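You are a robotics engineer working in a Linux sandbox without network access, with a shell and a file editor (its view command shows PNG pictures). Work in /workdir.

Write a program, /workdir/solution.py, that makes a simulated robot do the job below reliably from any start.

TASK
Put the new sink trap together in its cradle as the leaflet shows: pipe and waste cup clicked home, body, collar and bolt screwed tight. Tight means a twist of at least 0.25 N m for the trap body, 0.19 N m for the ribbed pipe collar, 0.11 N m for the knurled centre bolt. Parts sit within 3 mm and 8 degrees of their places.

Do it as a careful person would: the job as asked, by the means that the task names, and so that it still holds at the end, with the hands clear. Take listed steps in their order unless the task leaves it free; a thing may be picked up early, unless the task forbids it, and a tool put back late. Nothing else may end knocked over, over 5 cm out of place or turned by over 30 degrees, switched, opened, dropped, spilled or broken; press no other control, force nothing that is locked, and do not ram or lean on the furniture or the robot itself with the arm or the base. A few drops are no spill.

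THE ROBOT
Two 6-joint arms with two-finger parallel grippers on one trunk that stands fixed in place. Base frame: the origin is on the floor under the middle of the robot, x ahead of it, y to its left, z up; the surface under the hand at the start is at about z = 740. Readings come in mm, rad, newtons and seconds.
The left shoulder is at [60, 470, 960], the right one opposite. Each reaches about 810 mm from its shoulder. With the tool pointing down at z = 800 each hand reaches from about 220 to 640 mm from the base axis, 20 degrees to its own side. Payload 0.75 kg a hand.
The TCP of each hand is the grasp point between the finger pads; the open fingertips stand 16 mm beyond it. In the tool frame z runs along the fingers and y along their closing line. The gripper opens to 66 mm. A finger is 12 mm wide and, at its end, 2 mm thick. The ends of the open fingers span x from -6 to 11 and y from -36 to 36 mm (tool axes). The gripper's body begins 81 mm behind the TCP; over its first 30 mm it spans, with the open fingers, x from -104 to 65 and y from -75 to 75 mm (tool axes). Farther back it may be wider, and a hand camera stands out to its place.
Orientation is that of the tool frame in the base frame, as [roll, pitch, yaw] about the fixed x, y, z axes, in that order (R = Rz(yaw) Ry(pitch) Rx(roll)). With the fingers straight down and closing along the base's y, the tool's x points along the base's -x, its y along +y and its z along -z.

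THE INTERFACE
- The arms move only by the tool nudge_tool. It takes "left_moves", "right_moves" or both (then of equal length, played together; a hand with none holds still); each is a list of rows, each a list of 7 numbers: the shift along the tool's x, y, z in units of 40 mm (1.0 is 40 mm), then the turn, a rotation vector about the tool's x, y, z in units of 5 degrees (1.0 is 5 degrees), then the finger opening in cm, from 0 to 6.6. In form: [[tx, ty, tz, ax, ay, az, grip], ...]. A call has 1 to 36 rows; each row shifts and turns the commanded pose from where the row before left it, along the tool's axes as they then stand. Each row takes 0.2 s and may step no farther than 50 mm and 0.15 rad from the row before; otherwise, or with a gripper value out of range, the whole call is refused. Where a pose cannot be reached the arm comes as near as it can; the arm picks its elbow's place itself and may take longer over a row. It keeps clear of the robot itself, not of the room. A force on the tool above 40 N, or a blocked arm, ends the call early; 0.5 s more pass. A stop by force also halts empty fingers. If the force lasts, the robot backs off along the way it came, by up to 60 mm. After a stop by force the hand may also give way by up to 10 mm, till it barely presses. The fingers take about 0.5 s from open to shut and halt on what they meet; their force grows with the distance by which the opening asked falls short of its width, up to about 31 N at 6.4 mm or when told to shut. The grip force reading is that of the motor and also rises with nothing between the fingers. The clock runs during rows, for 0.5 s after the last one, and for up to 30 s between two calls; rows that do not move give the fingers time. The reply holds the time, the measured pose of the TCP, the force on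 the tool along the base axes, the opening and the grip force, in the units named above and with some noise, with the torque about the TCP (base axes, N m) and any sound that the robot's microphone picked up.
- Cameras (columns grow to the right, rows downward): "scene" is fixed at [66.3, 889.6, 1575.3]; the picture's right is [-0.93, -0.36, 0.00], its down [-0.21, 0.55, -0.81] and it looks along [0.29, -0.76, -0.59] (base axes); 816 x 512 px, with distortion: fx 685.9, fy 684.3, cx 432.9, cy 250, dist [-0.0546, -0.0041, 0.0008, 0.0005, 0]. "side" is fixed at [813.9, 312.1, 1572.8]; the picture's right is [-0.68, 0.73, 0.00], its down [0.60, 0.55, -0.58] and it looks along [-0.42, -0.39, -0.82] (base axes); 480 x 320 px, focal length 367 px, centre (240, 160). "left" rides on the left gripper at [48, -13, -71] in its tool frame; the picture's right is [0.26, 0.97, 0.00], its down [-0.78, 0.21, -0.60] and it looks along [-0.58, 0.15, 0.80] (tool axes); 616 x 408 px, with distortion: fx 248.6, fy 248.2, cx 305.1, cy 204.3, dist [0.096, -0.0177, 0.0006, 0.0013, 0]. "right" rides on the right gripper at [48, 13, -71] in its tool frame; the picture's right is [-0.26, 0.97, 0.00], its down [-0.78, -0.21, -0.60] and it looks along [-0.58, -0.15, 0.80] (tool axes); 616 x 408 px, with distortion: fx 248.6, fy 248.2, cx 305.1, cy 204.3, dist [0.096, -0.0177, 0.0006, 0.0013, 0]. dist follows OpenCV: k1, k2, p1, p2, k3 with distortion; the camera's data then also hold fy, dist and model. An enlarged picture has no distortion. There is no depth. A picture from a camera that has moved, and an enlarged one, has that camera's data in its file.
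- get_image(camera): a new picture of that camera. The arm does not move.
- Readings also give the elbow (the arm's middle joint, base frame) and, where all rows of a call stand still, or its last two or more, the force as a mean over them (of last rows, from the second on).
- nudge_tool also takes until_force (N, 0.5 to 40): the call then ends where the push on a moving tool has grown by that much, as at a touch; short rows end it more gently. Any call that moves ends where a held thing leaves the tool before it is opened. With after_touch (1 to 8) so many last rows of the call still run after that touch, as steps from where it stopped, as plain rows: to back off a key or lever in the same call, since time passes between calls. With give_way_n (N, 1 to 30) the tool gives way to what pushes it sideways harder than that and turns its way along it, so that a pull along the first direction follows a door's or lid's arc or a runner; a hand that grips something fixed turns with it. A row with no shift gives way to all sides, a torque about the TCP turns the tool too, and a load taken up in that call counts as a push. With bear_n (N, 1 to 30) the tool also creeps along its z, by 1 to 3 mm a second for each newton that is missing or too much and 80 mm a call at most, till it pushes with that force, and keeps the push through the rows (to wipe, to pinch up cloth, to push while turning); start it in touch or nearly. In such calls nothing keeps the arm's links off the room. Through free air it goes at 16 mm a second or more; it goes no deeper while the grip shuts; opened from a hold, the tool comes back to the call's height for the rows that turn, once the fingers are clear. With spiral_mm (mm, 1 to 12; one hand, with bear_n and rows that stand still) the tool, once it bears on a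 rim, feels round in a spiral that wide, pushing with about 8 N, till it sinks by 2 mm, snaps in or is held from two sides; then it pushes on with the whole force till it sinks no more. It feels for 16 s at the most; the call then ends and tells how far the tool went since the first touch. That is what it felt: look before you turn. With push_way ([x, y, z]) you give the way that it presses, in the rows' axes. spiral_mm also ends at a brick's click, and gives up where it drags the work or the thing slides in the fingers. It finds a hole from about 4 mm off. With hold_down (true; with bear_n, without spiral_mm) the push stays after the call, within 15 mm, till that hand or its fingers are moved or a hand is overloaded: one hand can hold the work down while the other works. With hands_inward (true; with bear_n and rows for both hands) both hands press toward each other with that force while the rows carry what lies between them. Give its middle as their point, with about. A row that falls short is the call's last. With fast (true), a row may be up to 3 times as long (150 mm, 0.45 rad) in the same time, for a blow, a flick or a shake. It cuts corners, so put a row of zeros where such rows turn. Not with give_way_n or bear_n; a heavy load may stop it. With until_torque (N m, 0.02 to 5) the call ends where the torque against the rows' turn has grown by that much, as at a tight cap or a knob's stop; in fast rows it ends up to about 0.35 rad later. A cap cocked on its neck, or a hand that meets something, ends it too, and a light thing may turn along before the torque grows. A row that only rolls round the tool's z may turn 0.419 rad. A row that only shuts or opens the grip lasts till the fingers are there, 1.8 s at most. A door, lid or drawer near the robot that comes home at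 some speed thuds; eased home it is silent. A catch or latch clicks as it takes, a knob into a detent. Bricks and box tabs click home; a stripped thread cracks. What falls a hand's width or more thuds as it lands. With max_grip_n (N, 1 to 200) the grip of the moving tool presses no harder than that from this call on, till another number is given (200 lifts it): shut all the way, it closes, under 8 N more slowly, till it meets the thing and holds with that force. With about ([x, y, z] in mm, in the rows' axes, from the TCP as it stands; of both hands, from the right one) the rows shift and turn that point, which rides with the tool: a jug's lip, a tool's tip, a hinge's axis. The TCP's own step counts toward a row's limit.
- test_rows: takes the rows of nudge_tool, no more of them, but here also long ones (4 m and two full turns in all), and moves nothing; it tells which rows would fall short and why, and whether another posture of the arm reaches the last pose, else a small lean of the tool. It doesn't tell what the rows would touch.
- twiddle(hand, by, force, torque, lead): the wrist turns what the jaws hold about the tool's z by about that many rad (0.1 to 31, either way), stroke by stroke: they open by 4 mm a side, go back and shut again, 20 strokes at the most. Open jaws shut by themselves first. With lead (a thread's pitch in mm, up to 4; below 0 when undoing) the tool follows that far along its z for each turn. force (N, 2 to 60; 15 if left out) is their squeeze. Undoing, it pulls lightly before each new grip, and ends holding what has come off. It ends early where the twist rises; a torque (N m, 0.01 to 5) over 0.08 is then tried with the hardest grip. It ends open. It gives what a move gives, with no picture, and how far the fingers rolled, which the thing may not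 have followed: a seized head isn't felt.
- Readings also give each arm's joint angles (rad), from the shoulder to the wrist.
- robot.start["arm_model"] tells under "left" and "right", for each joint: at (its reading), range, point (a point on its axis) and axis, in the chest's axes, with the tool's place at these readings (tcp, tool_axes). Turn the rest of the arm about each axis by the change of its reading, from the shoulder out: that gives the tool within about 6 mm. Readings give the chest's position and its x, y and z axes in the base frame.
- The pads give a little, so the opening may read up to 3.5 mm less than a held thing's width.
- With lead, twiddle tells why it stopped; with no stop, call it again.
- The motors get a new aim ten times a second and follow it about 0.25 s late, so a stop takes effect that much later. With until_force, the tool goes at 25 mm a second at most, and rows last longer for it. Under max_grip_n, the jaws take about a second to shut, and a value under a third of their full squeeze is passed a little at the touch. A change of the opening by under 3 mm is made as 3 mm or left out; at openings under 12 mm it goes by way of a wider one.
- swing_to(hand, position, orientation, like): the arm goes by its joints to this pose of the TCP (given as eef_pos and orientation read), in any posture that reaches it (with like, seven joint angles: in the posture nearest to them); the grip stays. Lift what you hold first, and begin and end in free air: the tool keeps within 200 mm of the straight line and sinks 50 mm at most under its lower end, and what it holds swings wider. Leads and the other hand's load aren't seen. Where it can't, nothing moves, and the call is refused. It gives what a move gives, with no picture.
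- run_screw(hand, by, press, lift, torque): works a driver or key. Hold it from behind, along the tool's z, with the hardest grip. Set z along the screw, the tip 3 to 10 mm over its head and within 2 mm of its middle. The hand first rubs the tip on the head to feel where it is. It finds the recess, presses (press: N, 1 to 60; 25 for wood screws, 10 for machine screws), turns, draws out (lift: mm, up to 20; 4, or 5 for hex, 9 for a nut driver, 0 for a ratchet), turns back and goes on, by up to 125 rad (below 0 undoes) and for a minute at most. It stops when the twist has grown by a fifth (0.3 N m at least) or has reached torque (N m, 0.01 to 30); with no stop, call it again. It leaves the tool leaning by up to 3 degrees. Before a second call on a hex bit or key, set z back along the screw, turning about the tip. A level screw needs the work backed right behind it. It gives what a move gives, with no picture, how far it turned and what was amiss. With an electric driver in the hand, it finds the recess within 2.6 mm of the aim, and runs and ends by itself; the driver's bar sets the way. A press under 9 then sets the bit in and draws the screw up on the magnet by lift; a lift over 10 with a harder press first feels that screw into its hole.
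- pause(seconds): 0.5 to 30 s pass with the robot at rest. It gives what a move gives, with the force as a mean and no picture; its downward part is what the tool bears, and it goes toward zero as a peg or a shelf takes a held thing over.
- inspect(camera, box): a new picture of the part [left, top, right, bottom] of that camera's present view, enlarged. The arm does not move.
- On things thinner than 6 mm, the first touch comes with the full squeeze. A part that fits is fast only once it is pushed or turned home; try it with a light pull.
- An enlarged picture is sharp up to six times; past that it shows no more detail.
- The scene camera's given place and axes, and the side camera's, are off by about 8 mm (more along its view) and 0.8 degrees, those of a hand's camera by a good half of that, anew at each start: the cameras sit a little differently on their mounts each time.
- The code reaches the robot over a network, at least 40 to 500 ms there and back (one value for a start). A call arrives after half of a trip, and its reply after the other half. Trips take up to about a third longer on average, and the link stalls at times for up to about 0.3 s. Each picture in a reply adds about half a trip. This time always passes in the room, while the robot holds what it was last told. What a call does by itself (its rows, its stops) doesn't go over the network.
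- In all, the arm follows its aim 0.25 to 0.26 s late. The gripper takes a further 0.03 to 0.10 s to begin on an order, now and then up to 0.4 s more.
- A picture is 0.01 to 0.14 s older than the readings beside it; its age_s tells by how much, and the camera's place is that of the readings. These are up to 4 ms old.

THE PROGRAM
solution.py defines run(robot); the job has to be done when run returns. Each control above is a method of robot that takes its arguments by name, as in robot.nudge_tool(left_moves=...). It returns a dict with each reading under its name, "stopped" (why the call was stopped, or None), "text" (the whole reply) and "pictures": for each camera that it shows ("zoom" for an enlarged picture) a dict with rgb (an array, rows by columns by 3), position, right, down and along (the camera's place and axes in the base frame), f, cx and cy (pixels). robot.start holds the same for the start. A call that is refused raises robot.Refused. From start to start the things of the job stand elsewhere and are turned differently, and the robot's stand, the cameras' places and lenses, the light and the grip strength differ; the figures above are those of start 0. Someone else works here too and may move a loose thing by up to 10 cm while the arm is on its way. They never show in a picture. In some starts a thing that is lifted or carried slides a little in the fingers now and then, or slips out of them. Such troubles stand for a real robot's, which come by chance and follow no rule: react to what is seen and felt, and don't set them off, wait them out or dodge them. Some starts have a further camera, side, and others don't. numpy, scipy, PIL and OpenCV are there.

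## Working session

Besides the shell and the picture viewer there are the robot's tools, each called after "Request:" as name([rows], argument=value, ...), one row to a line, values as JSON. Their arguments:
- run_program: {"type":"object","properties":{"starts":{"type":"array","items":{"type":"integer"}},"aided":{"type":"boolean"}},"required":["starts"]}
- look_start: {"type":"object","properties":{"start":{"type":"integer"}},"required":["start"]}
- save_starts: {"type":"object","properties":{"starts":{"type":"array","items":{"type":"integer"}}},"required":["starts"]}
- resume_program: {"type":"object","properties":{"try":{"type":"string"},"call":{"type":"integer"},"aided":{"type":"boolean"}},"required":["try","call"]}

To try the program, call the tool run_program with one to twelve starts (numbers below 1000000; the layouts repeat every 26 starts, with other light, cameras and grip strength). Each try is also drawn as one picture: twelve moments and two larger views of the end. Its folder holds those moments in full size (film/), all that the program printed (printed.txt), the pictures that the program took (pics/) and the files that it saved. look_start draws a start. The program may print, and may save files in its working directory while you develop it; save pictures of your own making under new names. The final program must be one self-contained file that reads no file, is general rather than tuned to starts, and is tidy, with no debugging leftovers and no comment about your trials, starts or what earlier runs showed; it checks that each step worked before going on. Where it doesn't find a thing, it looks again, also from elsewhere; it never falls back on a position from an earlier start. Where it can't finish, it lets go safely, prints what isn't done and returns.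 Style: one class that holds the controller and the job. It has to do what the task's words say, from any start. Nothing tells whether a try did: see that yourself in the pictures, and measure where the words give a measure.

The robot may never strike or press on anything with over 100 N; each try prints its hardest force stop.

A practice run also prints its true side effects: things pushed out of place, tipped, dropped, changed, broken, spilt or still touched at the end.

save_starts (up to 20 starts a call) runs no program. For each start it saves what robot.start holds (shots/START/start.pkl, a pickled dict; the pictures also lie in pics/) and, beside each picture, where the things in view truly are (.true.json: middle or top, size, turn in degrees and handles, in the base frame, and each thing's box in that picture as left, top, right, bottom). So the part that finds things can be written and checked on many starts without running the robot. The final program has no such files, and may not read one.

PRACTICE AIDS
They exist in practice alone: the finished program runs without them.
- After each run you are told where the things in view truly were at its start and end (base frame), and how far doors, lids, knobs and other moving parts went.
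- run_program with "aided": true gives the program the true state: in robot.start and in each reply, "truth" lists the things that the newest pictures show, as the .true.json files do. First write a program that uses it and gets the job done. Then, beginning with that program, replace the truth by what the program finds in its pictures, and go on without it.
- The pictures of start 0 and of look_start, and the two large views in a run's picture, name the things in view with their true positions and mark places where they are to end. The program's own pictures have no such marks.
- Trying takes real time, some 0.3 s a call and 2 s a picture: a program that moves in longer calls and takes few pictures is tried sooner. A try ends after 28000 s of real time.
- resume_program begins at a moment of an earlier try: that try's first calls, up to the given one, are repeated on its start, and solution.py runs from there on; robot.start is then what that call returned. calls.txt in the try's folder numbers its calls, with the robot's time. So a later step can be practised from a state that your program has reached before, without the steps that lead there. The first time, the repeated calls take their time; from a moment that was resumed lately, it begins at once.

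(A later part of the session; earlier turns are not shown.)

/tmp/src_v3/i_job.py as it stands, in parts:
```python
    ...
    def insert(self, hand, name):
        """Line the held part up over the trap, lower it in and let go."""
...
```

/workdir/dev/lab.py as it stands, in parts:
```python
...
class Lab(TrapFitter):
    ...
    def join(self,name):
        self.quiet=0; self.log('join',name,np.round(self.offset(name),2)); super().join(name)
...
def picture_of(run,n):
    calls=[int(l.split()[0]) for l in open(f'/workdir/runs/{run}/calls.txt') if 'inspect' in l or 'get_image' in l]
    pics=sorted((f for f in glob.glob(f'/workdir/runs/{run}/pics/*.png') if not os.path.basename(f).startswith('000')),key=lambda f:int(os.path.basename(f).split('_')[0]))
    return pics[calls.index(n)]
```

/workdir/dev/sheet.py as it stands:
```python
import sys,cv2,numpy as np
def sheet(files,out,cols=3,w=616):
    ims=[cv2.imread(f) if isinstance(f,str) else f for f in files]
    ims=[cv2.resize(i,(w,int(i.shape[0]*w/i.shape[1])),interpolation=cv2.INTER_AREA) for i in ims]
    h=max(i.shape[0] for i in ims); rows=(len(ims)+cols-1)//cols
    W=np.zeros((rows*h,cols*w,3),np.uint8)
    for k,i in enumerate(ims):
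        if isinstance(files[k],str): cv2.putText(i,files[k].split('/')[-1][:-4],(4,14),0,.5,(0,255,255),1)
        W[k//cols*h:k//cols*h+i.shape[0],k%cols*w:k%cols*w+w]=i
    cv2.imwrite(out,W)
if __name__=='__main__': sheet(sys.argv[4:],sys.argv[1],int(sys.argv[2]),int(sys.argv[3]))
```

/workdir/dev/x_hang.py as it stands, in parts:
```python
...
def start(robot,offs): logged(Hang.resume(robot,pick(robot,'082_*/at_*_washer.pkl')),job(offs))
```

Request:
run_program(starts=[309,311,321,322,323,324])

```text
start 309: the program ran to its end; ended at 1593 s after 912 calls; force stops 0; side effects: none; picture: runs/089_start309/film.png
truly, at the start (base frame, mm): red bowl seal middle [400.0, 185.0, 761.0], turned -90.0 degrees; blue pipe washer middle [535.0, 205.0, 762.0], turned -90.0 degrees; black waste gasket middle [395.0, -130.0, 761.0], turned -90.0 degrees; waste flange middle [449.0, -206.0, 757.0], turned 174.0 degrees; domed stopper middle [581.0, -250.0, 761.0], turned 70.0 degrees; trap body middle [433.0, 379.0, 790.0], turned 127.0 degrees; tail pipe middle [532.0, 376.0, 797.0], turned -81.0 degrees; ribbed pipe collar middle [525.0, 285.0, 761.0], turned -5.0 degrees; waste cup middle [484.0, -351.0, 766.0], turned -1.0 degrees; knurled centre bolt middle [580.0, 76.0, 770.0], turned 43.0 degrees; teal trap board middle [480.0, 45.0, 755.0], turned -90.0 degrees; trap bowl middle [525.0, 45.0, 778.0], turned -90.0 degrees
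truly, at the end (base frame, mm): red bowl seal middle [525.0, 46.0, 792.0], turned -28.0 degrees; blue pipe washer middle [525.0, 45.0, 877.0], turned -135.0 degrees; black waste gasket middle [525.0, 46.0, 948.0], turned -70.0 degrees; waste flange middle [526.0, 46.0, 945.0], turned 102.0 degrees; domed stopper middle [525.0, 46.0, 966.0], turned 56.0 degrees; trap body middle [524.0, 31.0, 834.0], turned -92.0 degrees; tail pipe middle [525.0, 46.0, 872.0], turned -160.0 degrees; ribbed pipe collar middle [525.0, 46.0, 874.0], turned -64.0 degrees; waste cup middle [525.0, 46.0, 925.0], turned 107.0 degrees; knurled centre bolt middle [525.0, 46.0, 947.0], turned 67.0 degrees
The trap is put together.

start 311: the program ran to its end; ended at 1787 s after 1029 calls; force stops 0; side effects: none; picture: runs/089_start311/film.png
truly, at the start (base frame, mm): red bowl seal middle [350.0, 235.0, 761.0], turned -90.0 degrees; blue pipe washer middle [485.0, 255.0, 762.0], turned -90.0 degrees; black waste gasket middle [345.0, -80.0, 761.0], turned -90.0 degrees; waste flange middle [426.0, -189.0, 757.0], turned 28.0 degrees; domed stopper middle [543.0, -119.0, 761.0], turned 179.0 degrees; trap body middle [431.0, 436.0, 790.0], turned -4.0 degrees; tail pipe middle [552.0, 346.0, 797.0], turned -46.0 degrees; ribbed pipe collar middle [459.0, -11.0, 761.0], turned -73.0 degrees; waste cup middle [461.0, 179.0, 773.0], turned 84.0 degrees; knurled centre bolt middle [553.0, -186.0, 770.0], turned 179.0 degrees; trap bowl middle [475.0, 95.0, 778.0], turned -90.0 degrees; teal trap board middle [430.0, 95.0, 755.0], turned -90.0 degrees
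truly, at the end (base frame, mm): red bowl seal middle [474.0, 95.0, 792.0], turned -156.0 degrees; blue pipe washer middle [475.0, 96.0, 877.0], turned 151.0 degrees; black waste gasket middle [475.0, 96.0, 948.0], turned -117.0 degrees; waste flange middle [475.0, 96.0, 945.0], turned 109.0 degrees; domed stopper middle [475.0, 96.0, 966.0], turned 157.0 degrees; trap body middle [474.0, 81.0, 834.0], turned -92.0 degrees; tail pipe middle [475.0, 96.0, 872.0], turned -93.0 degrees; ribbed pipe collar middle [475.0, 96.0, 874.0], turned -91.0 degrees; waste cup middle [475.0, 96.0, 925.0], turned 43.0 degrees; knurled centre bolt middle [475.0, 96.0, 947.0], turned -89.0 degrees; teal trap board middle [430.0, 95.0, 755.0], turned -90.0 degrees; trap bowl middle [475.0, 96.0, 778.0], turned -92.0 degrees
Setback: the fingers did not close on the washer.
Setback: the gasket is not on its way to its seat.
Setback: the arm was stopped on its way.
Setback: the fingers did not close on the flange.
Setback: the bolt did not come up.
The trap is put together.

start 321: the program ran to its end; ended at 1373 s after 833 calls; force stops 0; side effects: none; picture: runs/089_start321/film.png
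truly, at the start (base frame, mm): red bowl seal middle [400.0, 135.0, 761.0], turned -90.0 degrees; blue pipe washer middle [535.0, 155.0, 762.0], turned -90.0 degrees; black waste gasket middle [395.0, -180.0, 761.0], turned -90.0 degrees; waste flange middle [516.0, -369.0, 756.0], turned 72.0 degrees; domed stopper middle [597.0, -120.0, 761.0], turned -91.0 degrees; trap body middle [346.0, 309.0, 790.0], turned 147.0 degrees; tail pipe middle [526.0, 90.0, 797.0], turned -165.0 degrees; ribbed pipe collar middle [310.0, 78.0, 760.0], turned -66.0 degrees; waste cup middle [375.0, -46.0, 773.0], turned 135.0 degrees; knurled centre bolt middle [636.0, 70.0, 770.0], turned 166.0 degrees; teal trap board middle [480.0, -5.0, 755.0], turned -90.0 degrees; trap bowl middle [525.0, -5.0, 778.0], turned -90.0 degrees
truly, at the end (base frame, mm): red bowl seal middle [525.0, -6.0, 792.0], turned -39.0 degrees; blue pipe washer middle [525.0, -5.0, 877.0], turned -135.0 degrees; black waste gasket middle [525.0, -6.0, 948.0], turned -153.0 degrees; waste flange middle [525.0, -5.0, 945.0], turned -165.0 degrees; domed stopper middle [524.0, -5.0, 966.0], turned -106.0 degrees; trap body middle [524.0, -20.0, 834.0], turned -92.0 degrees; tail pipe middle [525.0, -6.0, 872.0], turned 155.0 degrees; ribbed pipe collar middle [525.0, -6.0, 874.0], turned -134.0 degrees; waste cup middle [525.0, -6.0, 925.0], turned 81.0 degrees; knurled centre bolt middle [525.0, -6.0, 947.0], turned 170.0 degrees
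The trap is put together.

start 322: the program ran to its end; ended at 1623 s after 886 calls; force stops 0; side effects: none; picture: runs/089_start322/film.png
truly, at the start (base frame, mm): red bowl seal middle [400.0, 235.0, 761.0], turned -90.0 degrees; blue pipe washer middle [535.0, 255.0, 762.0], turned -90.0 degrees; black waste gasket middle [395.0, -80.0, 761.0], turned -90.0 degrees; waste flange middle [445.0, -233.0, 757.0], turned 144.0 degrees; domed stopper middle [604.0, 139.0, 761.0], turned -177.0 degrees; trap body middle [334.0, 380.0, 790.0], turned 2.0 degrees; tail pipe middle [620.0, 258.0, 797.0], turned 10.0 degrees; ribbed pipe collar middle [407.0, 139.0, 761.0], turned -26.0 degrees; waste cup middle [324.0, 52.0, 773.0], turned 164.0 degrees; knurled centre bolt middle [587.0, 7.0, 770.0], turned -99.0 degrees; teal trap board middle [480.0, 95.0, 755.0], turned -90.0 degrees; trap bowl middle [525.0, 95.0, 778.0], turned -90.0 degrees
truly, at the end (base frame, mm): red bowl seal middle [525.0, 96.0, 792.0], turned -29.0 degrees; blue pipe washer middle [524.0, 95.0, 877.0], turned -125.0 degrees; black waste gasket middle [525.0, 95.0, 948.0], turned -72.0 degrees; waste flange middle [525.0, 96.0, 945.0], turned 68.0 degrees; domed stopper middle [525.0, 96.0, 966.0], turned 164.0 degrees; trap body middle [524.0, 81.0, 834.0], turned -93.0 degrees; tail pipe middle [525.0, 96.0, 872.0], turned -26.0 degrees; ribbed pipe collar middle [525.0, 96.0, 874.0], turned 16.0 degrees; waste cup middle [525.0, 95.0, 925.0], turned -161.0 degrees; knurled centre bolt middle [525.0, 95.0, 947.0], turned -149.0 degrees
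Setback: the stopper is not where it was.
The trap is put together.

start 323: the program ran to its end; ended at 1334 s after 845 calls; force stops 0; side effects: none; picture: runs/089_start323/film.png
truly, at the start (base frame, mm): red bowl seal middle [400.0, 135.0, 761.0], turned -90.0 degrees; blue pipe washer middle [535.0, 155.0, 762.0], turned -90.0 degrees; black waste gasket middle [395.0, -180.0, 761.0], turned -90.0 degrees; waste flange middle [308.0, -322.0, 755.0], turned 101.0 degrees; domed stopper middle [605.0, -234.0, 761.0], turned -121.0 degrees; trap body middle [357.0, 271.0, 790.0], turned 81.0 degrees; tail pipe middle [615.0, 146.0, 797.0], turned -31.0 degrees; ribbed pipe collar middle [341.0, -60.0, 761.0], turned 94.0 degrees; waste cup middle [478.0, -168.0, 773.0], turned -176.0 degrees; knurled centre bolt middle [580.0, 69.0, 770.0], turned -161.0 degrees; teal trap board middle [480.0, -5.0, 755.0], turned -90.0 degrees; trap bowl middle [525.0, -5.0, 778.0], turned -90.0 degrees
truly, at the end (base frame, mm): red bowl seal middle [525.0, -4.0, 792.0], turned -22.0 degrees; blue pipe washer middle [525.0, -5.0, 877.0], turned -138.0 degrees; black waste gasket middle [525.0, -5.0, 948.0], turned -158.0 degrees; waste flange middle [525.0, -4.0, 945.0], turned -31.0 degrees; domed stopper middle [524.0, -5.0, 966.0], turned -62.0 degrees; trap body middle [524.0, -19.0, 834.0], turned -92.0 degrees; tail pipe middle [525.0, -5.0, 872.0], turned -26.0 degrees; ribbed pipe collar middle [525.0, -5.0, 874.0], turned 140.0 degrees; waste cup middle [525.0, -5.0, 925.0], turned -127.0 degrees; knurled centre bolt middle [525.0, -5.0, 947.0], turned -136.0 degrees
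The trap is put together.

start 324: the program ran to its end; ended at 1580 s after 947 calls; force stops 0; side effects: none; picture: runs/089_start324/film.png
truly, at the start (base frame, mm): red bowl seal middle [400.0, 235.0, 761.0], turned -90.0 degrees; blue pipe washer middle [535.0, 255.0, 762.0], turned -90.0 degrees; black waste gasket middle [395.0, -80.0, 761.0], turned -90.0 degrees; waste flange middle [448.0, -241.0, 757.0], turned 159.0 degrees; domed stopper middle [536.0, -105.0, 761.0], turned 113.0 degrees; trap body middle [377.0, 125.0, 790.0], turned 24.0 degrees; tail pipe middle [626.0, 109.0, 797.0], turned -86.0 degrees; ribbed pipe collar middle [308.0, 327.0, 760.0], turned -10.0 degrees; waste cup middle [316.0, -53.0, 773.0], turned -70.0 degrees; knurled centre bolt middle [623.0, 208.0, 770.0], turned -83.0 degrees; trap bowl middle [525.0, 95.0, 778.0], turned -90.0 degrees; teal trap board middle [480.0, 95.0, 755.0], turned -90.0 degrees
truly, at the end (base frame, mm): red bowl seal middle [525.0, 96.0, 792.0], turned -33.0 degrees; blue pipe washer middle [525.0, 95.0, 877.0], turned -138.0 degrees; black waste gasket middle [525.0, 96.0, 948.0], turned -75.0 degrees; waste flange middle [525.0, 97.0, 945.0], turned 82.0 degrees; domed stopper middle [525.0, 96.0, 966.0], turned 91.0 degrees; trap body middle [524.0, 81.0, 834.0], turned -92.0 degrees; tail pipe middle [525.0, 96.0, 872.0], turned -92.0 degrees; ribbed pipe collar middle [525.0, 96.0, 874.0], turned 162.0 degrees; waste cup middle [525.0, 96.0, 925.0], turned -74.0 degrees; knurled centre bolt middle [525.0, 96.0, 947.0], turned -141.0 degrees
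Setback: the collar is not where it was.
The trap is put together.
```

```bash
cd /workdir; cat /tmp/mon.txt; pkill -f /tmp/mon.py; python - <<'E'
import glob,os,sys
sys.path.insert(0,'dev')
from sheet import sheet
def pics(d): return sorted(glob.glob(d+'/pics/*_zoom.png'),key=lambda f:int(os.path.basename(f).split('_')[0]))
n=lambda f:int(os.path.basename(f).split('_')[0])
a=[f for f in pics('runs/089_start311') if 560<n(f)<830]; print(len(a)); sheet(a,'/tmp/s311.jpg',9,180)
b=[f for f in pics('runs/088_start310') if n(f)>600]; print(len(b)); sheet(b,'/tmp/s310.jpg',9,180)
E
```

```text
59
62cat: /tmp/mon.txt: No such file or directory
```

View /tmp/s311.jpg

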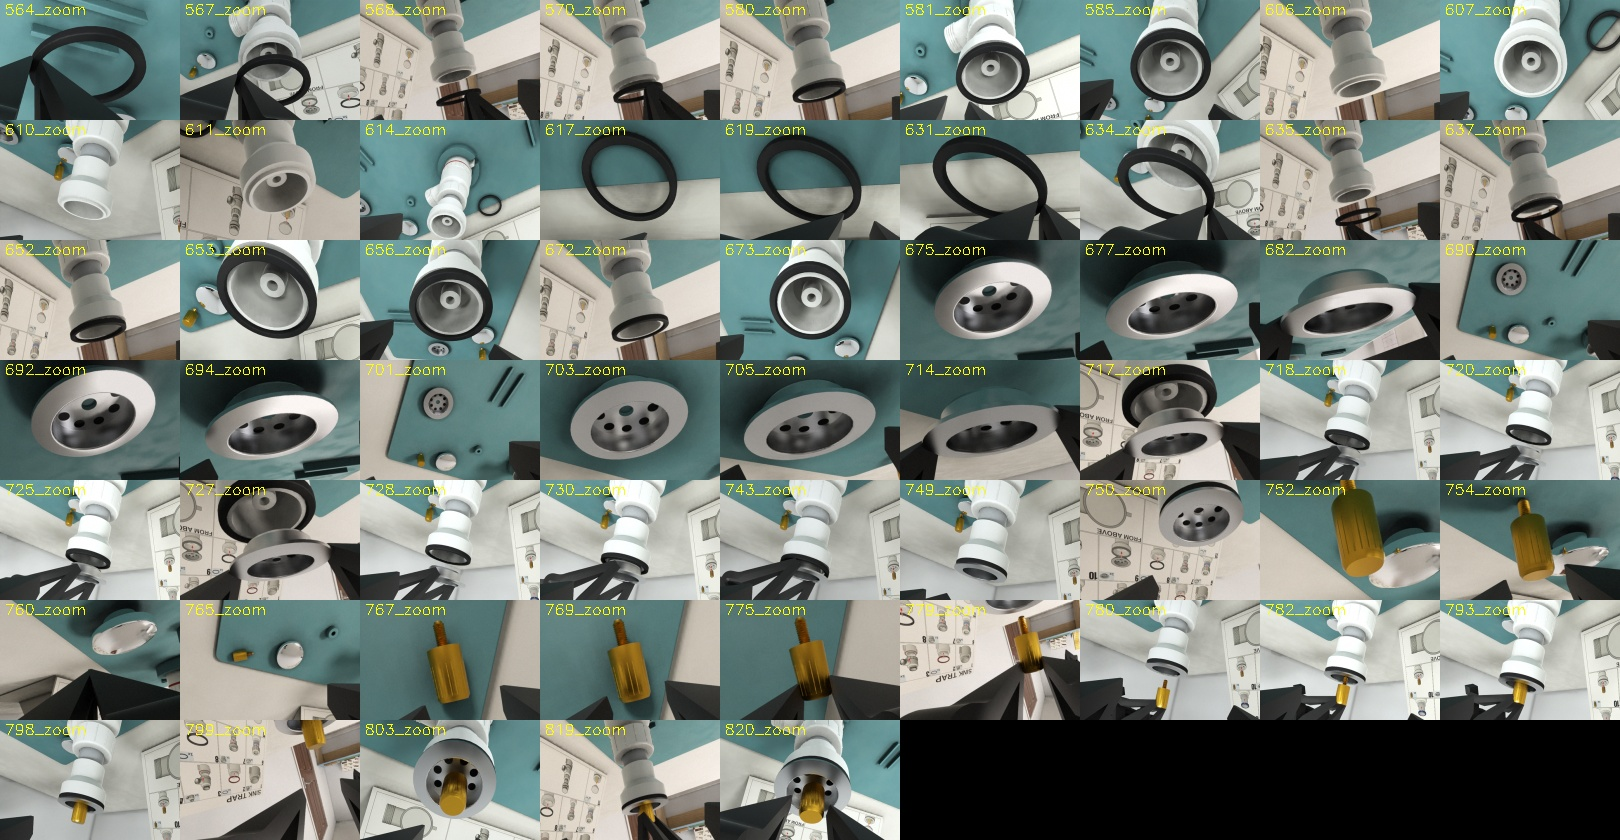

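View /tmp/s310.jpg

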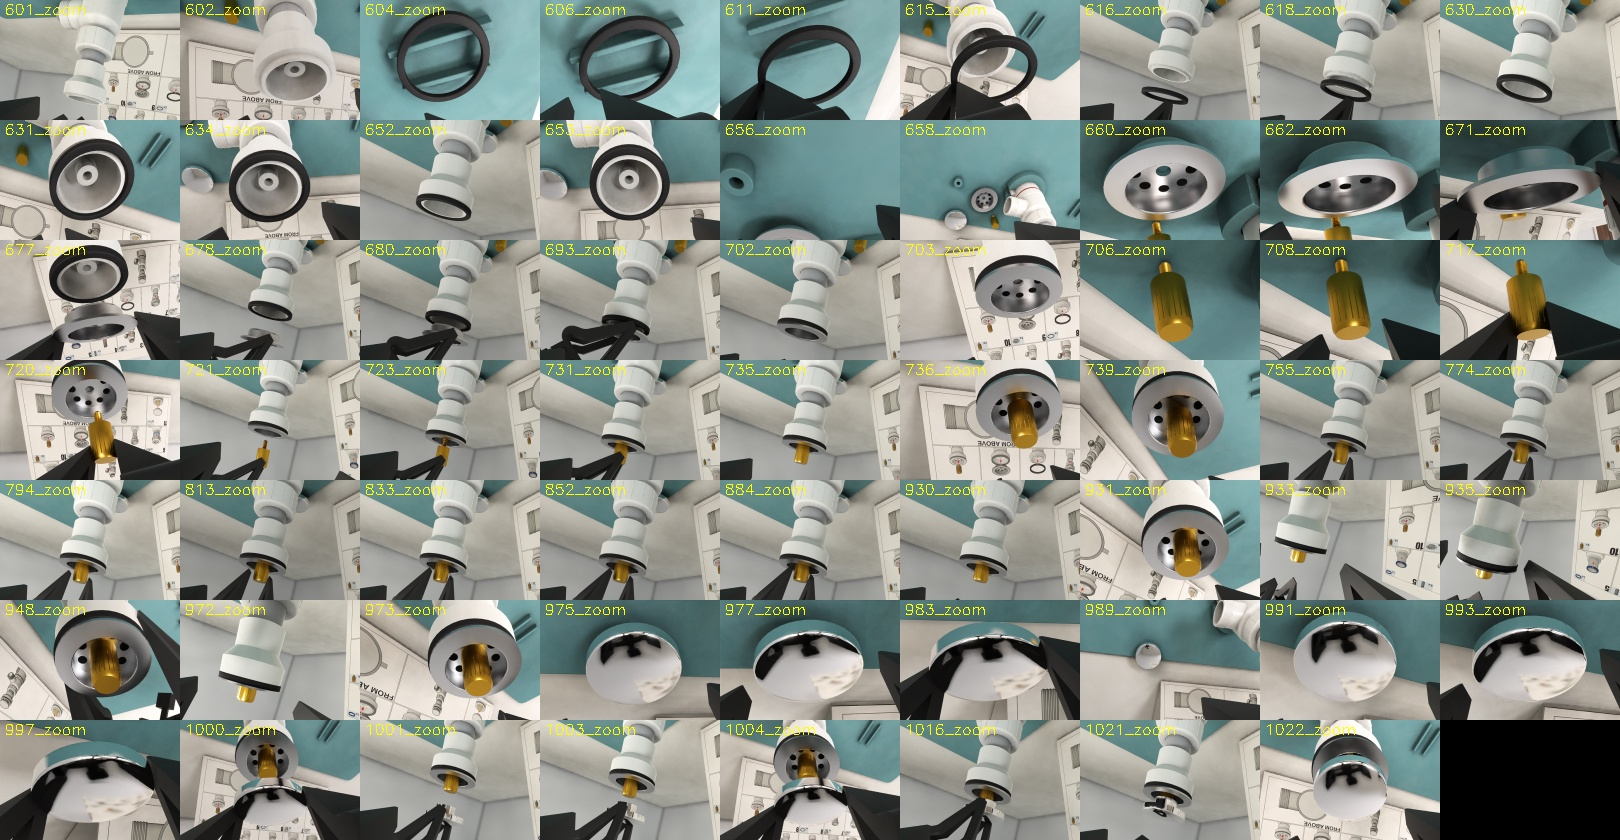

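Request:
run_program(starts=[325,331,332])

```text
start 325: the program ran to its end; ended at 1541 s after 981 calls; force stops 0; side effects: none; picture: runs/090_start325/film.png
truly, at the start (base frame, mm): red bowl seal middle [400.0, 235.0, 761.0], turned -90.0 degrees; blue pipe washer middle [535.0, 255.0, 762.0], turned -90.0 degrees; black waste gasket middle [395.0, -80.0, 761.0], turned -90.0 degrees; waste flange middle [401.0, -256.0, 757.0], turned -127.0 degrees; domed stopper middle [600.0, -219.0, 761.0], turned -120.0 degrees; trap body middle [341.0, 374.0, 790.0], turned 27.0 degrees; tail pipe middle [604.0, 121.0, 797.0], turned 98.0 degrees; ribbed pipe collar middle [502.0, -80.0, 761.0], turned 161.0 degrees; waste cup middle [316.0, -52.0, 773.0], turned 159.0 degrees; knurled centre bolt middle [597.0, -46.0, 770.0], turned 24.0 degrees; teal trap board middle [480.0, 95.0, 755.0], turned -90.0 degrees; trap bowl middle [525.0, 95.0, 778.0], turned -90.0 degrees
truly, at the end (base frame, mm): red bowl seal middle [525.0, 95.0, 792.0], turned -41.0 degrees; blue pipe washer middle [525.0, 96.0, 877.0], turned -118.0 degrees; black waste gasket middle [525.0, 96.0, 948.0], turned -50.0 degrees; waste flange middle [526.0, 95.0, 945.0], turned 162.0 degrees; domed stopper middle [524.0, 96.0, 966.0], turned -136.0 degrees; trap body middle [525.0, 81.0, 834.0], turned -92.0 degrees; tail pipe middle [525.0, 96.0, 872.0], turned 64.0 degrees; ribbed pipe collar middle [525.0, 96.0, 874.0], turned 139.0 degrees; waste cup middle [525.0, 96.0, 925.0], turned -178.0 degrees; knurled centre bolt middle [525.0, 96.0, 947.0], turned 21.0 degrees
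Setback: the stopper did not come up.
The trap is put together.

start 331: the program ran to its end; ended at 971 s after 379 calls; force stops 0; side effects: trap body on the floor; picture: runs/090_start331/film.png
truly, at the start (base frame, mm): red bowl seal middle [400.0, 235.0, 761.0], turned -90.0 degrees; blue pipe washer middle [535.0, 255.0, 762.0], turned -90.0 degrees; black waste gasket middle [395.0, -80.0, 761.0], turned -90.0 degrees; waste flange middle [403.0, -216.0, 757.0], turned -170.0 degrees; domed stopper middle [622.0, -101.0, 761.0], turned -76.0 degrees; trap body middle [336.0, 340.0, 790.0], turned -1.0 degrees; tail pipe middle [586.0, 130.0, 797.0], turned 6.0 degrees; ribbed pipe collar middle [426.0, 78.0, 761.0], turned -117.0 degrees; waste cup middle [520.0, -234.0, 773.0], turned 167.0 degrees; knurled centre bolt middle [576.0, 45.0, 770.0], turned 98.0 degrees; teal trap board middle [480.0, 95.0, 755.0], turned -90.0 degrees; trap bowl middle [525.0, 95.0, 778.0], turned -90.0 degrees
truly, at the end (base frame, mm): red bowl seal middle [525.0, 95.0, 792.0], turned -33.0 degrees; blue pipe washer middle [535.0, 255.0, 762.0], turned -90.0 degrees; black waste gasket middle [395.0, -80.0, 761.0], turned -90.0 degrees; waste flange middle [403.0, -216.0, 757.0], turned -170.0 degrees; domed stopper middle [622.0, -101.0, 761.0], turned -76.0 degrees; trap body middle [-59.0, 431.0, 26.0], turned 89.0 degrees; tail pipe middle [361.0, 140.0, 797.0], turned -56.0 degrees; ribbed pipe collar middle [426.0, 78.0, 761.0], turned -117.0 degrees; waste cup middle [520.0, -234.0, 773.0], turned 167.0 degrees; knurled centre bolt middle [576.0, 45.0, 770.0], turned 98.0 degrees
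Setback: the body did not come up.
Setback: the body is not where it was.
Setback: there is no way to take the body.
Setback: there is no way to take the body.
Setback: there is no way to take the body.
Giving up: the body could not be dealt with.
Not done: body, pipe, washer, collar, cup, gasket, flange, bolt, stopper.

start 332: the program ran to its end; ended at 1552 s after 847 calls; force stops 0; side effects: none; picture: runs/090_start332/film.png
truly, at the start (base frame, mm): red bowl seal middle [400.0, 185.0, 761.0], turned -90.0 degrees; blue pipe washer middle [535.0, 205.0, 762.0], turned -90.0 degrees; black waste gasket middle [395.0, -130.0, 761.0], turned -90.0 degrees; waste flange middle [427.0, -265.0, 757.0], turned 96.0 degrees; domed stopper middle [535.0, -168.0, 761.0], turned -74.0 degrees; trap body middle [331.0, 301.0, 790.0], turned -93.0 degrees; tail pipe middle [589.0, 203.0, 797.0], turned -70.0 degrees; ribbed pipe collar middle [478.0, 357.0, 761.0], turned -99.0 degrees; waste cup middle [440.0, -8.0, 773.0], turned -52.0 degrees; knurled centre bolt middle [598.0, 16.0, 770.0], turned -48.0 degrees; trap bowl middle [525.0, 45.0, 778.0], turned -90.0 degrees; teal trap board middle [480.0, 45.0, 755.0], turned -90.0 degrees
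truly, at the end (base frame, mm): red bowl seal middle [525.0, 44.0, 792.0], turned -27.0 degrees; blue pipe washer middle [526.0, 44.0, 877.0], turned -133.0 degrees; black waste gasket middle [525.0, 44.0, 948.0], turned -68.0 degrees; waste flange middle [525.0, 44.0, 945.0], turned 169.0 degrees; domed stopper middle [525.0, 44.0, 966.0], turned -105.0 degrees; trap body middle [525.0, 30.0, 834.0], turned -91.0 degrees; tail pipe middle [525.0, 45.0, 872.0], turned -101.0 degrees; ribbed pipe collar middle [525.0, 45.0, 874.0], turned -177.0 degrees; waste cup middle [525.0, 45.0, 925.0], turned -67.0 degrees; knurled centre bolt middle [525.0, 45.0, 947.0], turned -131.0 degrees
The trap is put together.
```

```bash
cd /workdir; python - <<'E'
import glob,os,sys
sys.path.insert(0,'dev')
from sheet import sheet
def pics(d): return sorted(glob.glob(d+'/pics/*_zoom.png'),key=lambda f:int(os.path.basename(f).split('_')[0]))
n=lambda f:int(os.path.basename(f).split('_')[0])
a=[f for f in pics('runs/090_start331') if 40<n(f)]; print(len(a),[n(f) for f in a]); sheet(a[:63],'/tmp/s331.jpg',9,190)
E
sed -n 1438,1605p solution.py
```

```text
138 [44, 48, 67, 70, 72, 82, 86, 87, 90, 99, 100, 102, 105, 109, 115, 118, 120, 123, 125, 127, 131, 133, 135, 138, 141, 143, 146, 149, 151, 154, 157, 160, 162, 165, 167, 170, 172, 174, 177, 179, 182, 185, 187, 189, 192, 195, 197, 199, 202, 204, 206, 208, 211, 213, 216, 219, 221, 223, 226, 228, 230, 233, 236, 238, 240, 242, 245, 247, 250, 253, 255, 257, 260, 262, 264, 267, 270, 272, 274, 276, 279, 281, 283, 286, 288, 291, 294, 296, 298, 301, 304, 306, 308, 311, 313, 315, 317, 319, 322, 324, 327, 329, 331, 334, 336, 338, 341, 343, 345, 348, 351, 353, 355, 357, 360, 362, 364, 367, 369, 371, 374, 376, 378, 381, 384, 386, 389, 391, 393, 396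, 398, 400, 403, 405, 407, 410, 413, 415]

    @staticmethod
    def grips(name, height=None):
        """Poses of the tool that hold a part, in its frame, by kind and azimuth, and what speaks against each kind."""
        part = PARTS[name]
        height = height or part.height
        if name in BY_THE_WALL:
            radius = SHAPES[name][0].corners[:, 0].mean()
            kinds = [(pose((0, side * radius, height + rise)) @ tool_axes(0, tilt) @ pose((-8, 0, -part.depth)),
                      2 * rise + 2 * tilt ** 2)
                     for side in (1, -1) for rise in (0, 1.3) for tilt in TILTS[(TILTS >= 0) & (TILTS < 1)]]
        else:
            kinds = [(pose(height * Z) @ tool_axes(0, tilt) @ pose(offset), cost + 0.5 * tilt ** 2)
                     for tilt in TILTS
                     for offset, cost in (((-3, 0, -part.depth), 0), ((-3 - 3 * np.sign(tilt), 0, -14.5), 3))]
        poses, costs = map(np.array, zip(*kinds))
        return spun(Z, AZIMUTHS) @ poses[:, None], costs[:, None]

    @staticmethod
    def either_way(name, costs):
        """The costs of leaving a part somewhere, given that all but the body may end turned any way about its axis."""
        return costs if name == 'body' else costs.min(-1, keepdims=True)

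    @staticmethod
    def opening(name):
        return BOLT_OPENING if name == 'bolt' else min(OPEN, PARTS[name].width + 14)

    @staticmethod
    def stand_off(tools, share=1.0):
        """Where the tool waits and looks before it closes in."""
        return shifted(tools, 45 * share * unit(Z - tools[..., :3, 2]))

    @staticmethod
    def backed(tools, by):
        return tools @ pose(-by * Z)

    def on_axis(self, name, height):
        """A part's pose on the trap's axis, with its foot at a height; the body is turned as its thread begins."""
        trap = self.frames['trap']
        yaw = heading(self.frames['board'][:3, 0]) + (SPOUT - BODY_TURN) * (name == 'body')
        return pose(carry(trap, height * Z), turn(swing(Z, trap[:3, 2])) @ turn(yaw * Z))

    def drop_off(self, name):
        """The pose in which a part is let go at the trap, and from how far above that it comes straight down."""
        part = PARTS[name]
        return self.on_axis(name, part.drop + 1.5), part.entry - part.drop + 20

    def trap_before(self, name):
        """The trap as it will stand when it is a part's turn."""
        solids = placed(BOWL, self.frames['trap'])
        for earlier in parts_before(name):
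            solids += placed(SHAPES[earlier], self.on_axis(earlier, PARTS[earlier].seat))
        return solids

    def handling_costs(self, hand, name, at, grips, solids, rise=30, leniency=0):
        """What speaks against each of some grips for taking a part from a pose, or for leaving it there."""
        tools, own = at @ grips, placed(SHAPES[name], at)
        costs = np.where(tools[..., 2, 2] < -0.25, 0.0, np.inf)
        for poses, gap, things, least, weight in ((tools, self.opening(name), solids + own, 0.5, 0.5),
                                                  (tools, PARTS[name].width, solids, -0.5, 0.3),
                                                  (shifted(tools, rise * Z), PARTS[name].width, solids, 0, 0.3),
                                                  (self.stand_off(tools), self.opening(name), solids + own, 2, 0.2)):
            left = np.isfinite(costs)
            costs[left] += weight * self.awkwardness(hand, poses[left], gap, things, least - leniency)
        return costs

    def taking_costs(self, hand, name, grips, solids, leniency=0):
        """What speaks against each of some grips for taking a part now; those like a failed one cost more."""
        costs = self.handling_costs(hand, name, self.where(name), grips, solids, leniency=leniency)
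        for way in (entry[2] for entry in self.failed_grips if entry[:2] == (name, hand)):
            costs += 2 * np.exp(-(norm(grips[..., :3, 2] - way) / 0.3) ** 2)
        return costs

    def fitting_costs(self, hand, name, grips, solids):
        at, rise = self.drop_off(name)
        return 1.5 * self.handling_costs(hand, name, at, grips, solids, rise)

    def stops(self, name):
        """Poses in which a part could be set down on the board, away from the other things."""
        board, now = self.frames['board'], self.where(name)
        local = np.stack(np.meshgrid(np.arange(-165, 70, 15), np.arange(-315, 316, 15), 0), -1).reshape(-1, 3)
        local = local[(local[:, 0] < -100) | (np.abs(local[:, 1]) > 170 + 0.7 * local[:, 0])]
        places = carry(board, local)
        things = [solid for other in self.things(but=[name]) for solid in placed(self.solids[other], self.where(other))]
        spare = clearance(np.c_[places + 8 * Z, np.zeros(len(places))], things + placed(FITTINGS, board), 95.0)
        spots = []
        for k in np.argsort(0.04 * norm(local) - spare):
            if spare[k] > SHAPES[name][0].radius + 15 and all(norm(places[k] - spot) > 110 for spot in spots):
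                spots.append(places[k])
        yaws = spun(Z, AZIMUTHS[::6])
        stops = [shifted(axes, spot) for spot in spots[:6] for axes in (yaws if name == 'body' else yaws[:1])]
        if lean(now) > (20 if self.holder(name) else 50) * DEG:
            middle = carry(now, SHAPES[name][0].middle)
            lying = shifted(now, -np.r_[middle[:2], self.corners(name)[:, 2].min()])
            stops += [shifted(axes @ lying, spot) for spot in spots[:4] for axes in yaws]
        if lean(now) > 120 * DEG:
            # What is upside down can't be turned right over at once, so it is stood on its edge and tips onward.
            stops += [shifted(axes, spot) for spot in spots[:3] for axes in attitudes(SHAPES[name][0], 60, 80)[::3]]
        return stops

    def plan(self, name, aside=False, ignored=(), ahead=False):
        """The best hand and grip to take a part with, now or ahead at its turn, and the pose in which to set it down
        first, if that is needed to get it to the trap or is asked for."""
        grips, kinds = self.grips(name)
        later = self.obstacles(['trap', name, *ignored]) + self.trap_before(name)
        now = later if ahead else self.obstacles([name, *ignored])

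        def carrying(first, second):
            return kinds + first + self.either_way(name, second)

        taking = np.array([self.taking_costs(hand, name, grips, now) for hand in HANDS])
        at_the_trap = self.trap_before(name) if aside else later
        fitting = np.array([self.fitting_costs(hand, name, grips, at_the_trap) for hand in HANDS])
        options = [(carrying(taking, fitting) + (np.inf if aside else 0), None)]
        if options[0][0].min() > 2 * DETOUR and np.isfinite(taking).any():
            stops = self.stops(name)
            there = [np.array([self.handling_costs(hand, name, stop, grips, later) for hand in HANDS])
                     for stop in stops]
            onward = [carrying(costs, fitting).min() for costs in there]
            for stop, costs, direct in zip(stops, there, onward):
                indirect = [carrying(costs, other).min() + DETOUR + rest for other, rest in zip(there, onward)]
                options.append((carrying(taking, costs) + DETOUR + min(direct, *indirect), stop))
        costs, stop = min(options, key=lambda option: option[0].min())
        side, *index = np.unravel_index(costs.argmin(), costs.shape)
        return Record(cost=costs.min(), hand=HANDS[side], grip=grips[tuple(index)], stop=stop,
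                      width=PARTS[name].width, leniency=0)

    def makeshift(self, name, leniency):
        """A plan for a part that can't be taken in the usual way: by any handle and with so many mm less to spare, to
        a free place where it is as upright as can be."""
        part, at, solids, best = PARTS[name], self.where(name), self.obstacles([name]), Record(cost=np.inf)
        for hand, (height, width) in itertools.product(HANDS, [(part.height, part.width), *HANDLES.get(name, ())]):
            grips, kinds = self.grips(name, height)
            taking = kinds + self.taking_costs(hand, name, grips, solids, leniency)
            taking[np.isinf(self.awkwardness(hand, at @ grips, width, placed(SHAPES[name], at), -2))] = np.inf
            usable = np.isfinite(taking).any(-1)
            for stop in self.stops(name) if usable.any() else []:
                leaving = self.handling_costs(hand, name, stop, grips[usable], solids, leniency=leniency)
                costs = taking[usable] + self.either_way(name, leaving) + 4 * lean(stop)
                if costs.min() < best.cost:
                    grip = grips[usable][np.unravel_index(costs.argmin(), costs.shape)]
                    best = Record(cost=costs.min(), hand=hand, grip=grip, stop=stop, width=width, leniency=leniency)
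        return best

    def cup_holds(self, hand):
        """Poses from which a hand can keep the cup steady, each with what speaks against it and the room it takes."""
        axes = spun(Z, AZIMUTHS[::2]) @ tool_axes(0, np.array([70, 82, 94])[:, None] * DEG)
        holds = axes.reshape(-1, 4, 4) @ pose((-3, 0, -8))
        tools = self.on_axis(None, STEADYING) @ holds
        costs = sum(self.awkwardness(hand, self.backed(tools, by), OPEN, self.obstacles(), 0) for by in (0, 55)) / 4
        return [Record(pose=holds[k], cost=costs[k], solids=self.arm_solids(hand, self.posture(hand, tools[k]), OPEN))
                for k in np.argsort(costs)[:24] if np.isfinite(costs[k])]

    def sweep(self, hand, name, hold=None):
        """The grips, in their order, with which a hand best turns or presses a part on the trap's axis, perhaps while
        the other has a hold on the cup."""
        part, best = PARTS[name], Record(cost=np.inf, hand=hand, hold=hold)
        grips = self.grips(name)[0][np.flatnonzero((TILTS >= 0) & (TILTS < 1.1)) * 2]
        grips = shifted(grips, BOLT_RISE * (name == 'bolt') * Z)
        solids = self.obstacles([name]) + (hold.solids if hold else [])
        costs = self.handling_costs(hand, name, self.on_axis(None, part.seat), grips, solids, part.rest - part.seat)
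        for count in range(4, 9 if hold else 15) if part.pitch else (1,):
            worst = np.max([np.roll(costs, -k, 1) for k in range(count)], 0) - 3 * np.log(count)
            worst += hold.cost if hold else 0
            kind, first = np.unravel_index(worst.argmin(), worst.shape)
            if worst.min() < best.cost:
                best.cost, best.grips = worst.min(), grips[kind, (first + np.arange(count)[::-1]) % len(AZIMUTHS)]
        return best
```

View /tmp/s331.jpg

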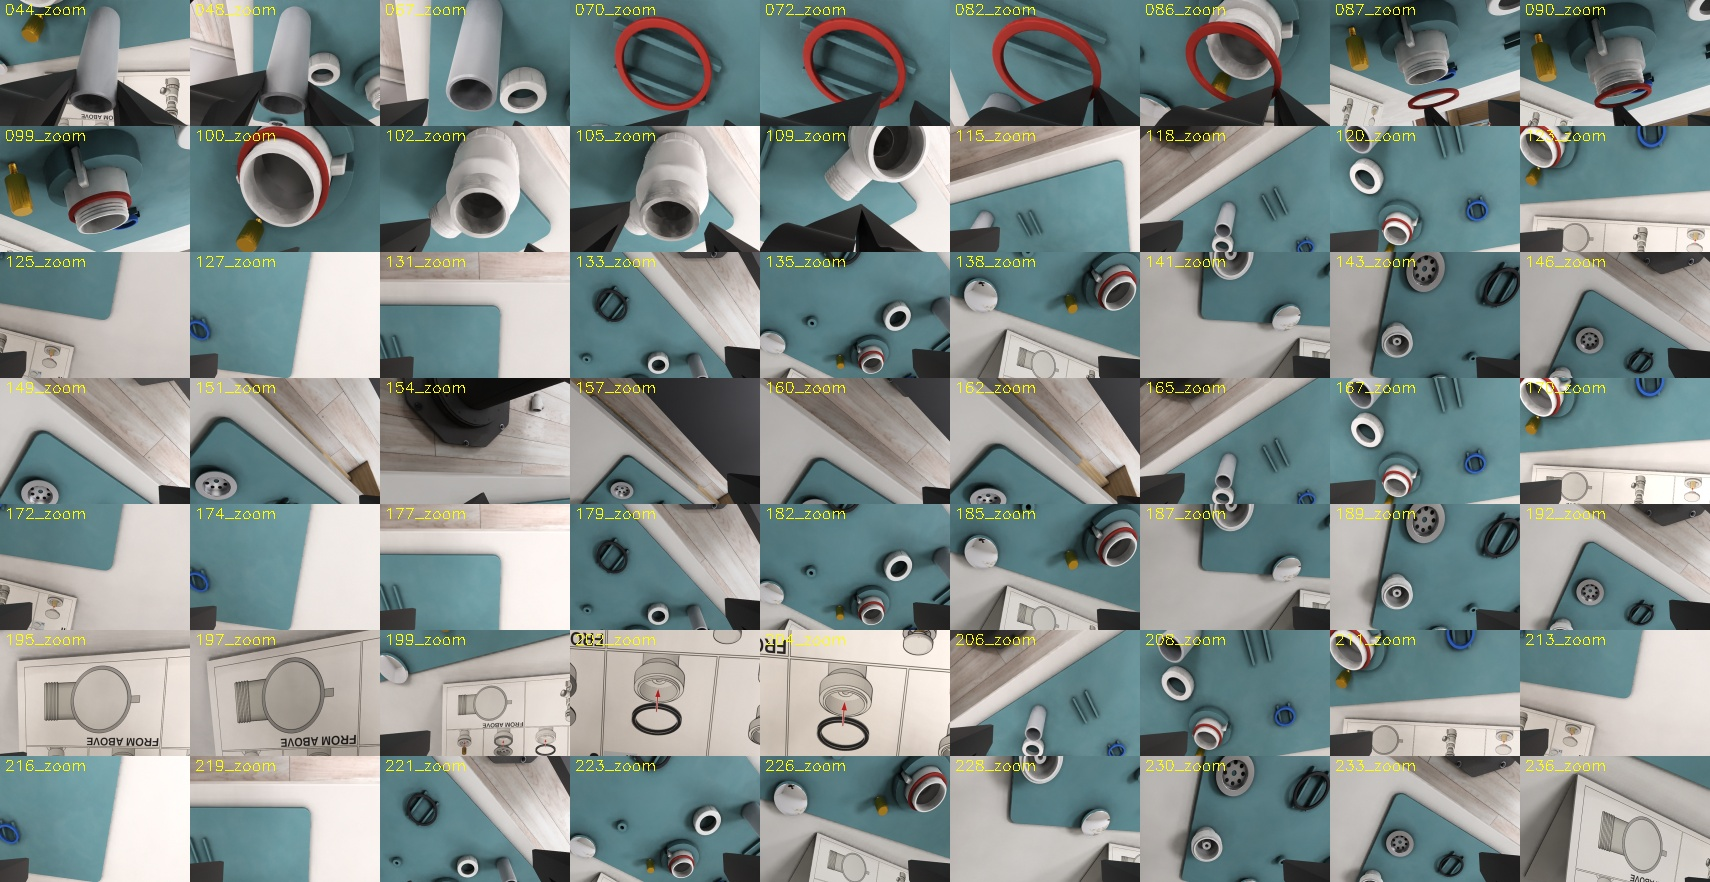

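View /workdir/runs/090_start331/film.png

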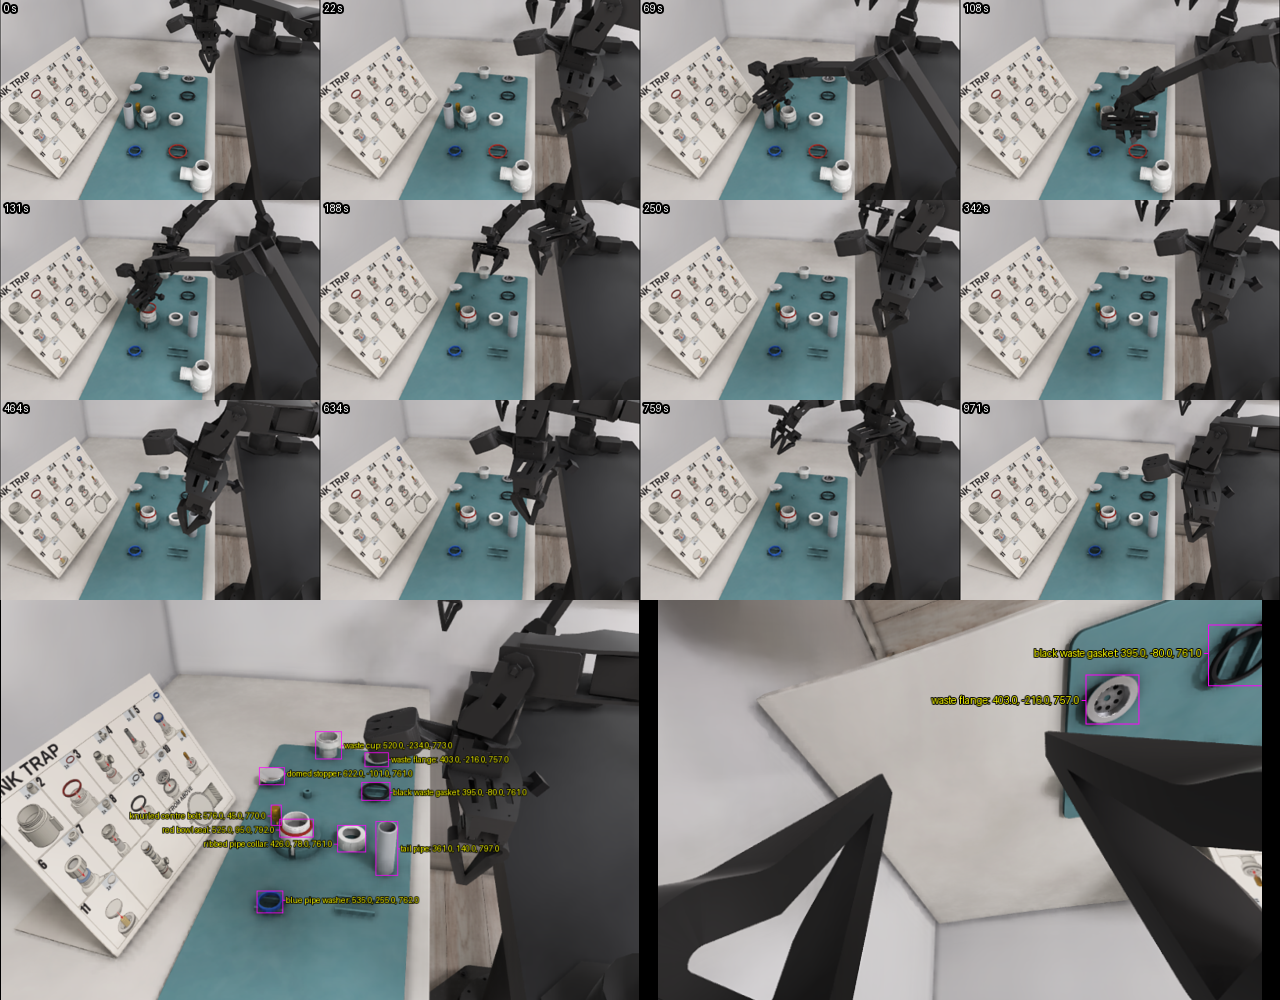

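```bash
cd /workdir; cp solution.py /tmp/solution_final.py; sed -n 88,108p runs/090_start331/calls.txt; d=runs/090_start331/pics; python dev/sheet.py /tmp/s.jpg 3 520 $d/102_zoom.png $d/105_zoom.png $d/109_zoom.png; python - <<'E'
import sys; sys.path.insert(0,'dev')
from lab import picture_of
for n in range(88,108):
    try: print(n,picture_of('090_start331',n))
    except ValueError: pass
E
grep -n "'body'" solution.py | head -8; grep -n "^PARTS" -A16 solution.py
```

```text
88 146.2 s nudge_tool
89 146.2 s inspect
90 147.9 s nudge_tool
91 149.4 s nudge_tool
92 150.9 s nudge_tool
93 150.9 s inspect
94 152.0 s nudge_tool
95 152.9 s nudge_tool
96 155.1 s nudge_tool
97 159.6 s nudge_tool
98 159.6 s inspect
99 187.8 s nudge_tool
100 187.9 s inspect
101 190.1 s nudge_tool
102 190.1 s inspect
103 190.2 s get_image
104 192.4 s nudge_tool
105 192.4 s inspect
106 195.3 s nudge_tool
107 195.3 s inspect
108 197.6 s nudge_tool
89 /workdir/runs/090_start331/pics/105_zoom.png
93 /workdir/runs/090_start331/pics/109_zoom.png
98 /workdir/runs/090_start331/pics/115_zoom.png
100 /workdir/runs/090_start331/pics/118_zoom.png
102 /workdir/runs/090_start331/pics/120_zoom.png
103 /workdir/runs/090_start331/pics/121_left.png
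105 /workdir/runs/090_start331/pics/123_zoom.png
107 /workdir/runs/090_start331/pics/125_zoom.png
567:    'body': [lathe([(25, 0), (29.5, 0), (29.5, 16, 'c'), (28, 16), (28, 54.3), (20.4, 63), (20.4, 69, 'x'),
592:    'body': (71, 40.8, 6, 56, 53, 53, 43.7, 3, 0.25, 0.62),
604:FAINT = {'body': 0.14, 'collar': 0.1, 'cup': 0.1, 'flange': 0.13, 'stopper': 0.14}
621:SEARCH_ORDER = ('seal', 'washer', 'body', 'cup', 'pipe', 'collar', 'bolt', 'gasket', 'flange', 'stopper')
1010:            size, others = pixel_size(view, at[:3, 3]), self.in_the_way(view, 'body')
1014:                barrel, spout = placed(SHAPES['body'], at @ spin)
1024:        if name == 'body' and found.score > 0.3:
1058:        self.assume(name, best.pose, freedom(0.7, 1.5, 3 * (name == 'body')))
590:PARTS = {name: Record(**dict(zip(COLUMNS, row))) for name, row in {
591-    'seal': (0, 4.1, 16, 56, 56, 40, 40, 0, 0, 0.62),
592-    'body': (71, 40.8, 6, 56, 53, 53, 43.7, 3, 0.25, 0.62),
593-    'pipe': (80, 32, 4, 124, 111, 75.5, 74, 0, 0, 0.64),
594-    'washer': (3, 3.5, 16, 169, 167, 124, 124, 0, 0, 0.62),
595-    'collar': (13, 51, 8, 169, 140, 121.4, 112.4, 3, 0.19, 0.66),
596-    'cup': (37, 58, 7, 169, 157, 152.5, 151.2, 0, 0, 0.66),
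597-    'gasket': (1, 4.4, 16, 198, 197.5, 195.2, 195.2, 0, 0, 0.62),
598-    'flange': (12.8, 60, 10, 198.2, 192, 187.7, 187.7, 0, 0, 0.7),
599-    'bolt': (33, 18, 9, 189.7, 183.5, 182.6, 176.7, 1, 0.11, 0.62),
600-    'stopper': (12.2, 54, 9, 216.7, 208, 204.7, 204.7, 0, 0, 0.74),
601-}.items()}
602-BY_THE_WALL, CLICKED, REVERSIBLE = ('seal', 'washer', 'gasket'), ('pipe', 'cup'), ('seal', 'pipe', 'washer', 'gasket')
603-# White parts fade before a pale table, and chrome where it mirrors its background, so they may rate this much lower.
604-FAINT = {'body': 0.14, 'collar': 0.1, 'cup': 0.1, 'flange': 0.13, 'stopper': 0.14}
605-# Further handles (height, width) for parts that have fallen badly.
606-HANDLES = {'pipe': ((15, 32), (47, 32)), 'flange': ((4, 42.4),), 'bolt': ((19, 18), (26, 18))}
```

View /tmp/s.jpg

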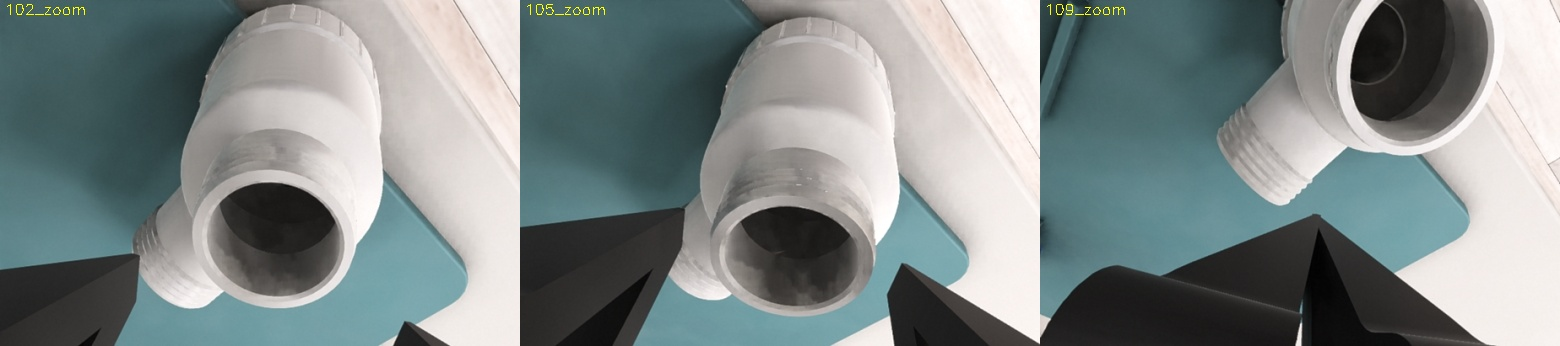

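```bash
cd /workdir; cat > solution.py <<'E'
def run(robot):
    print('\n'.join(l for l in robot.start['text'].split('\n') if not l.startswith(('right_','chest'))))
E
```

```text
(no output)
```

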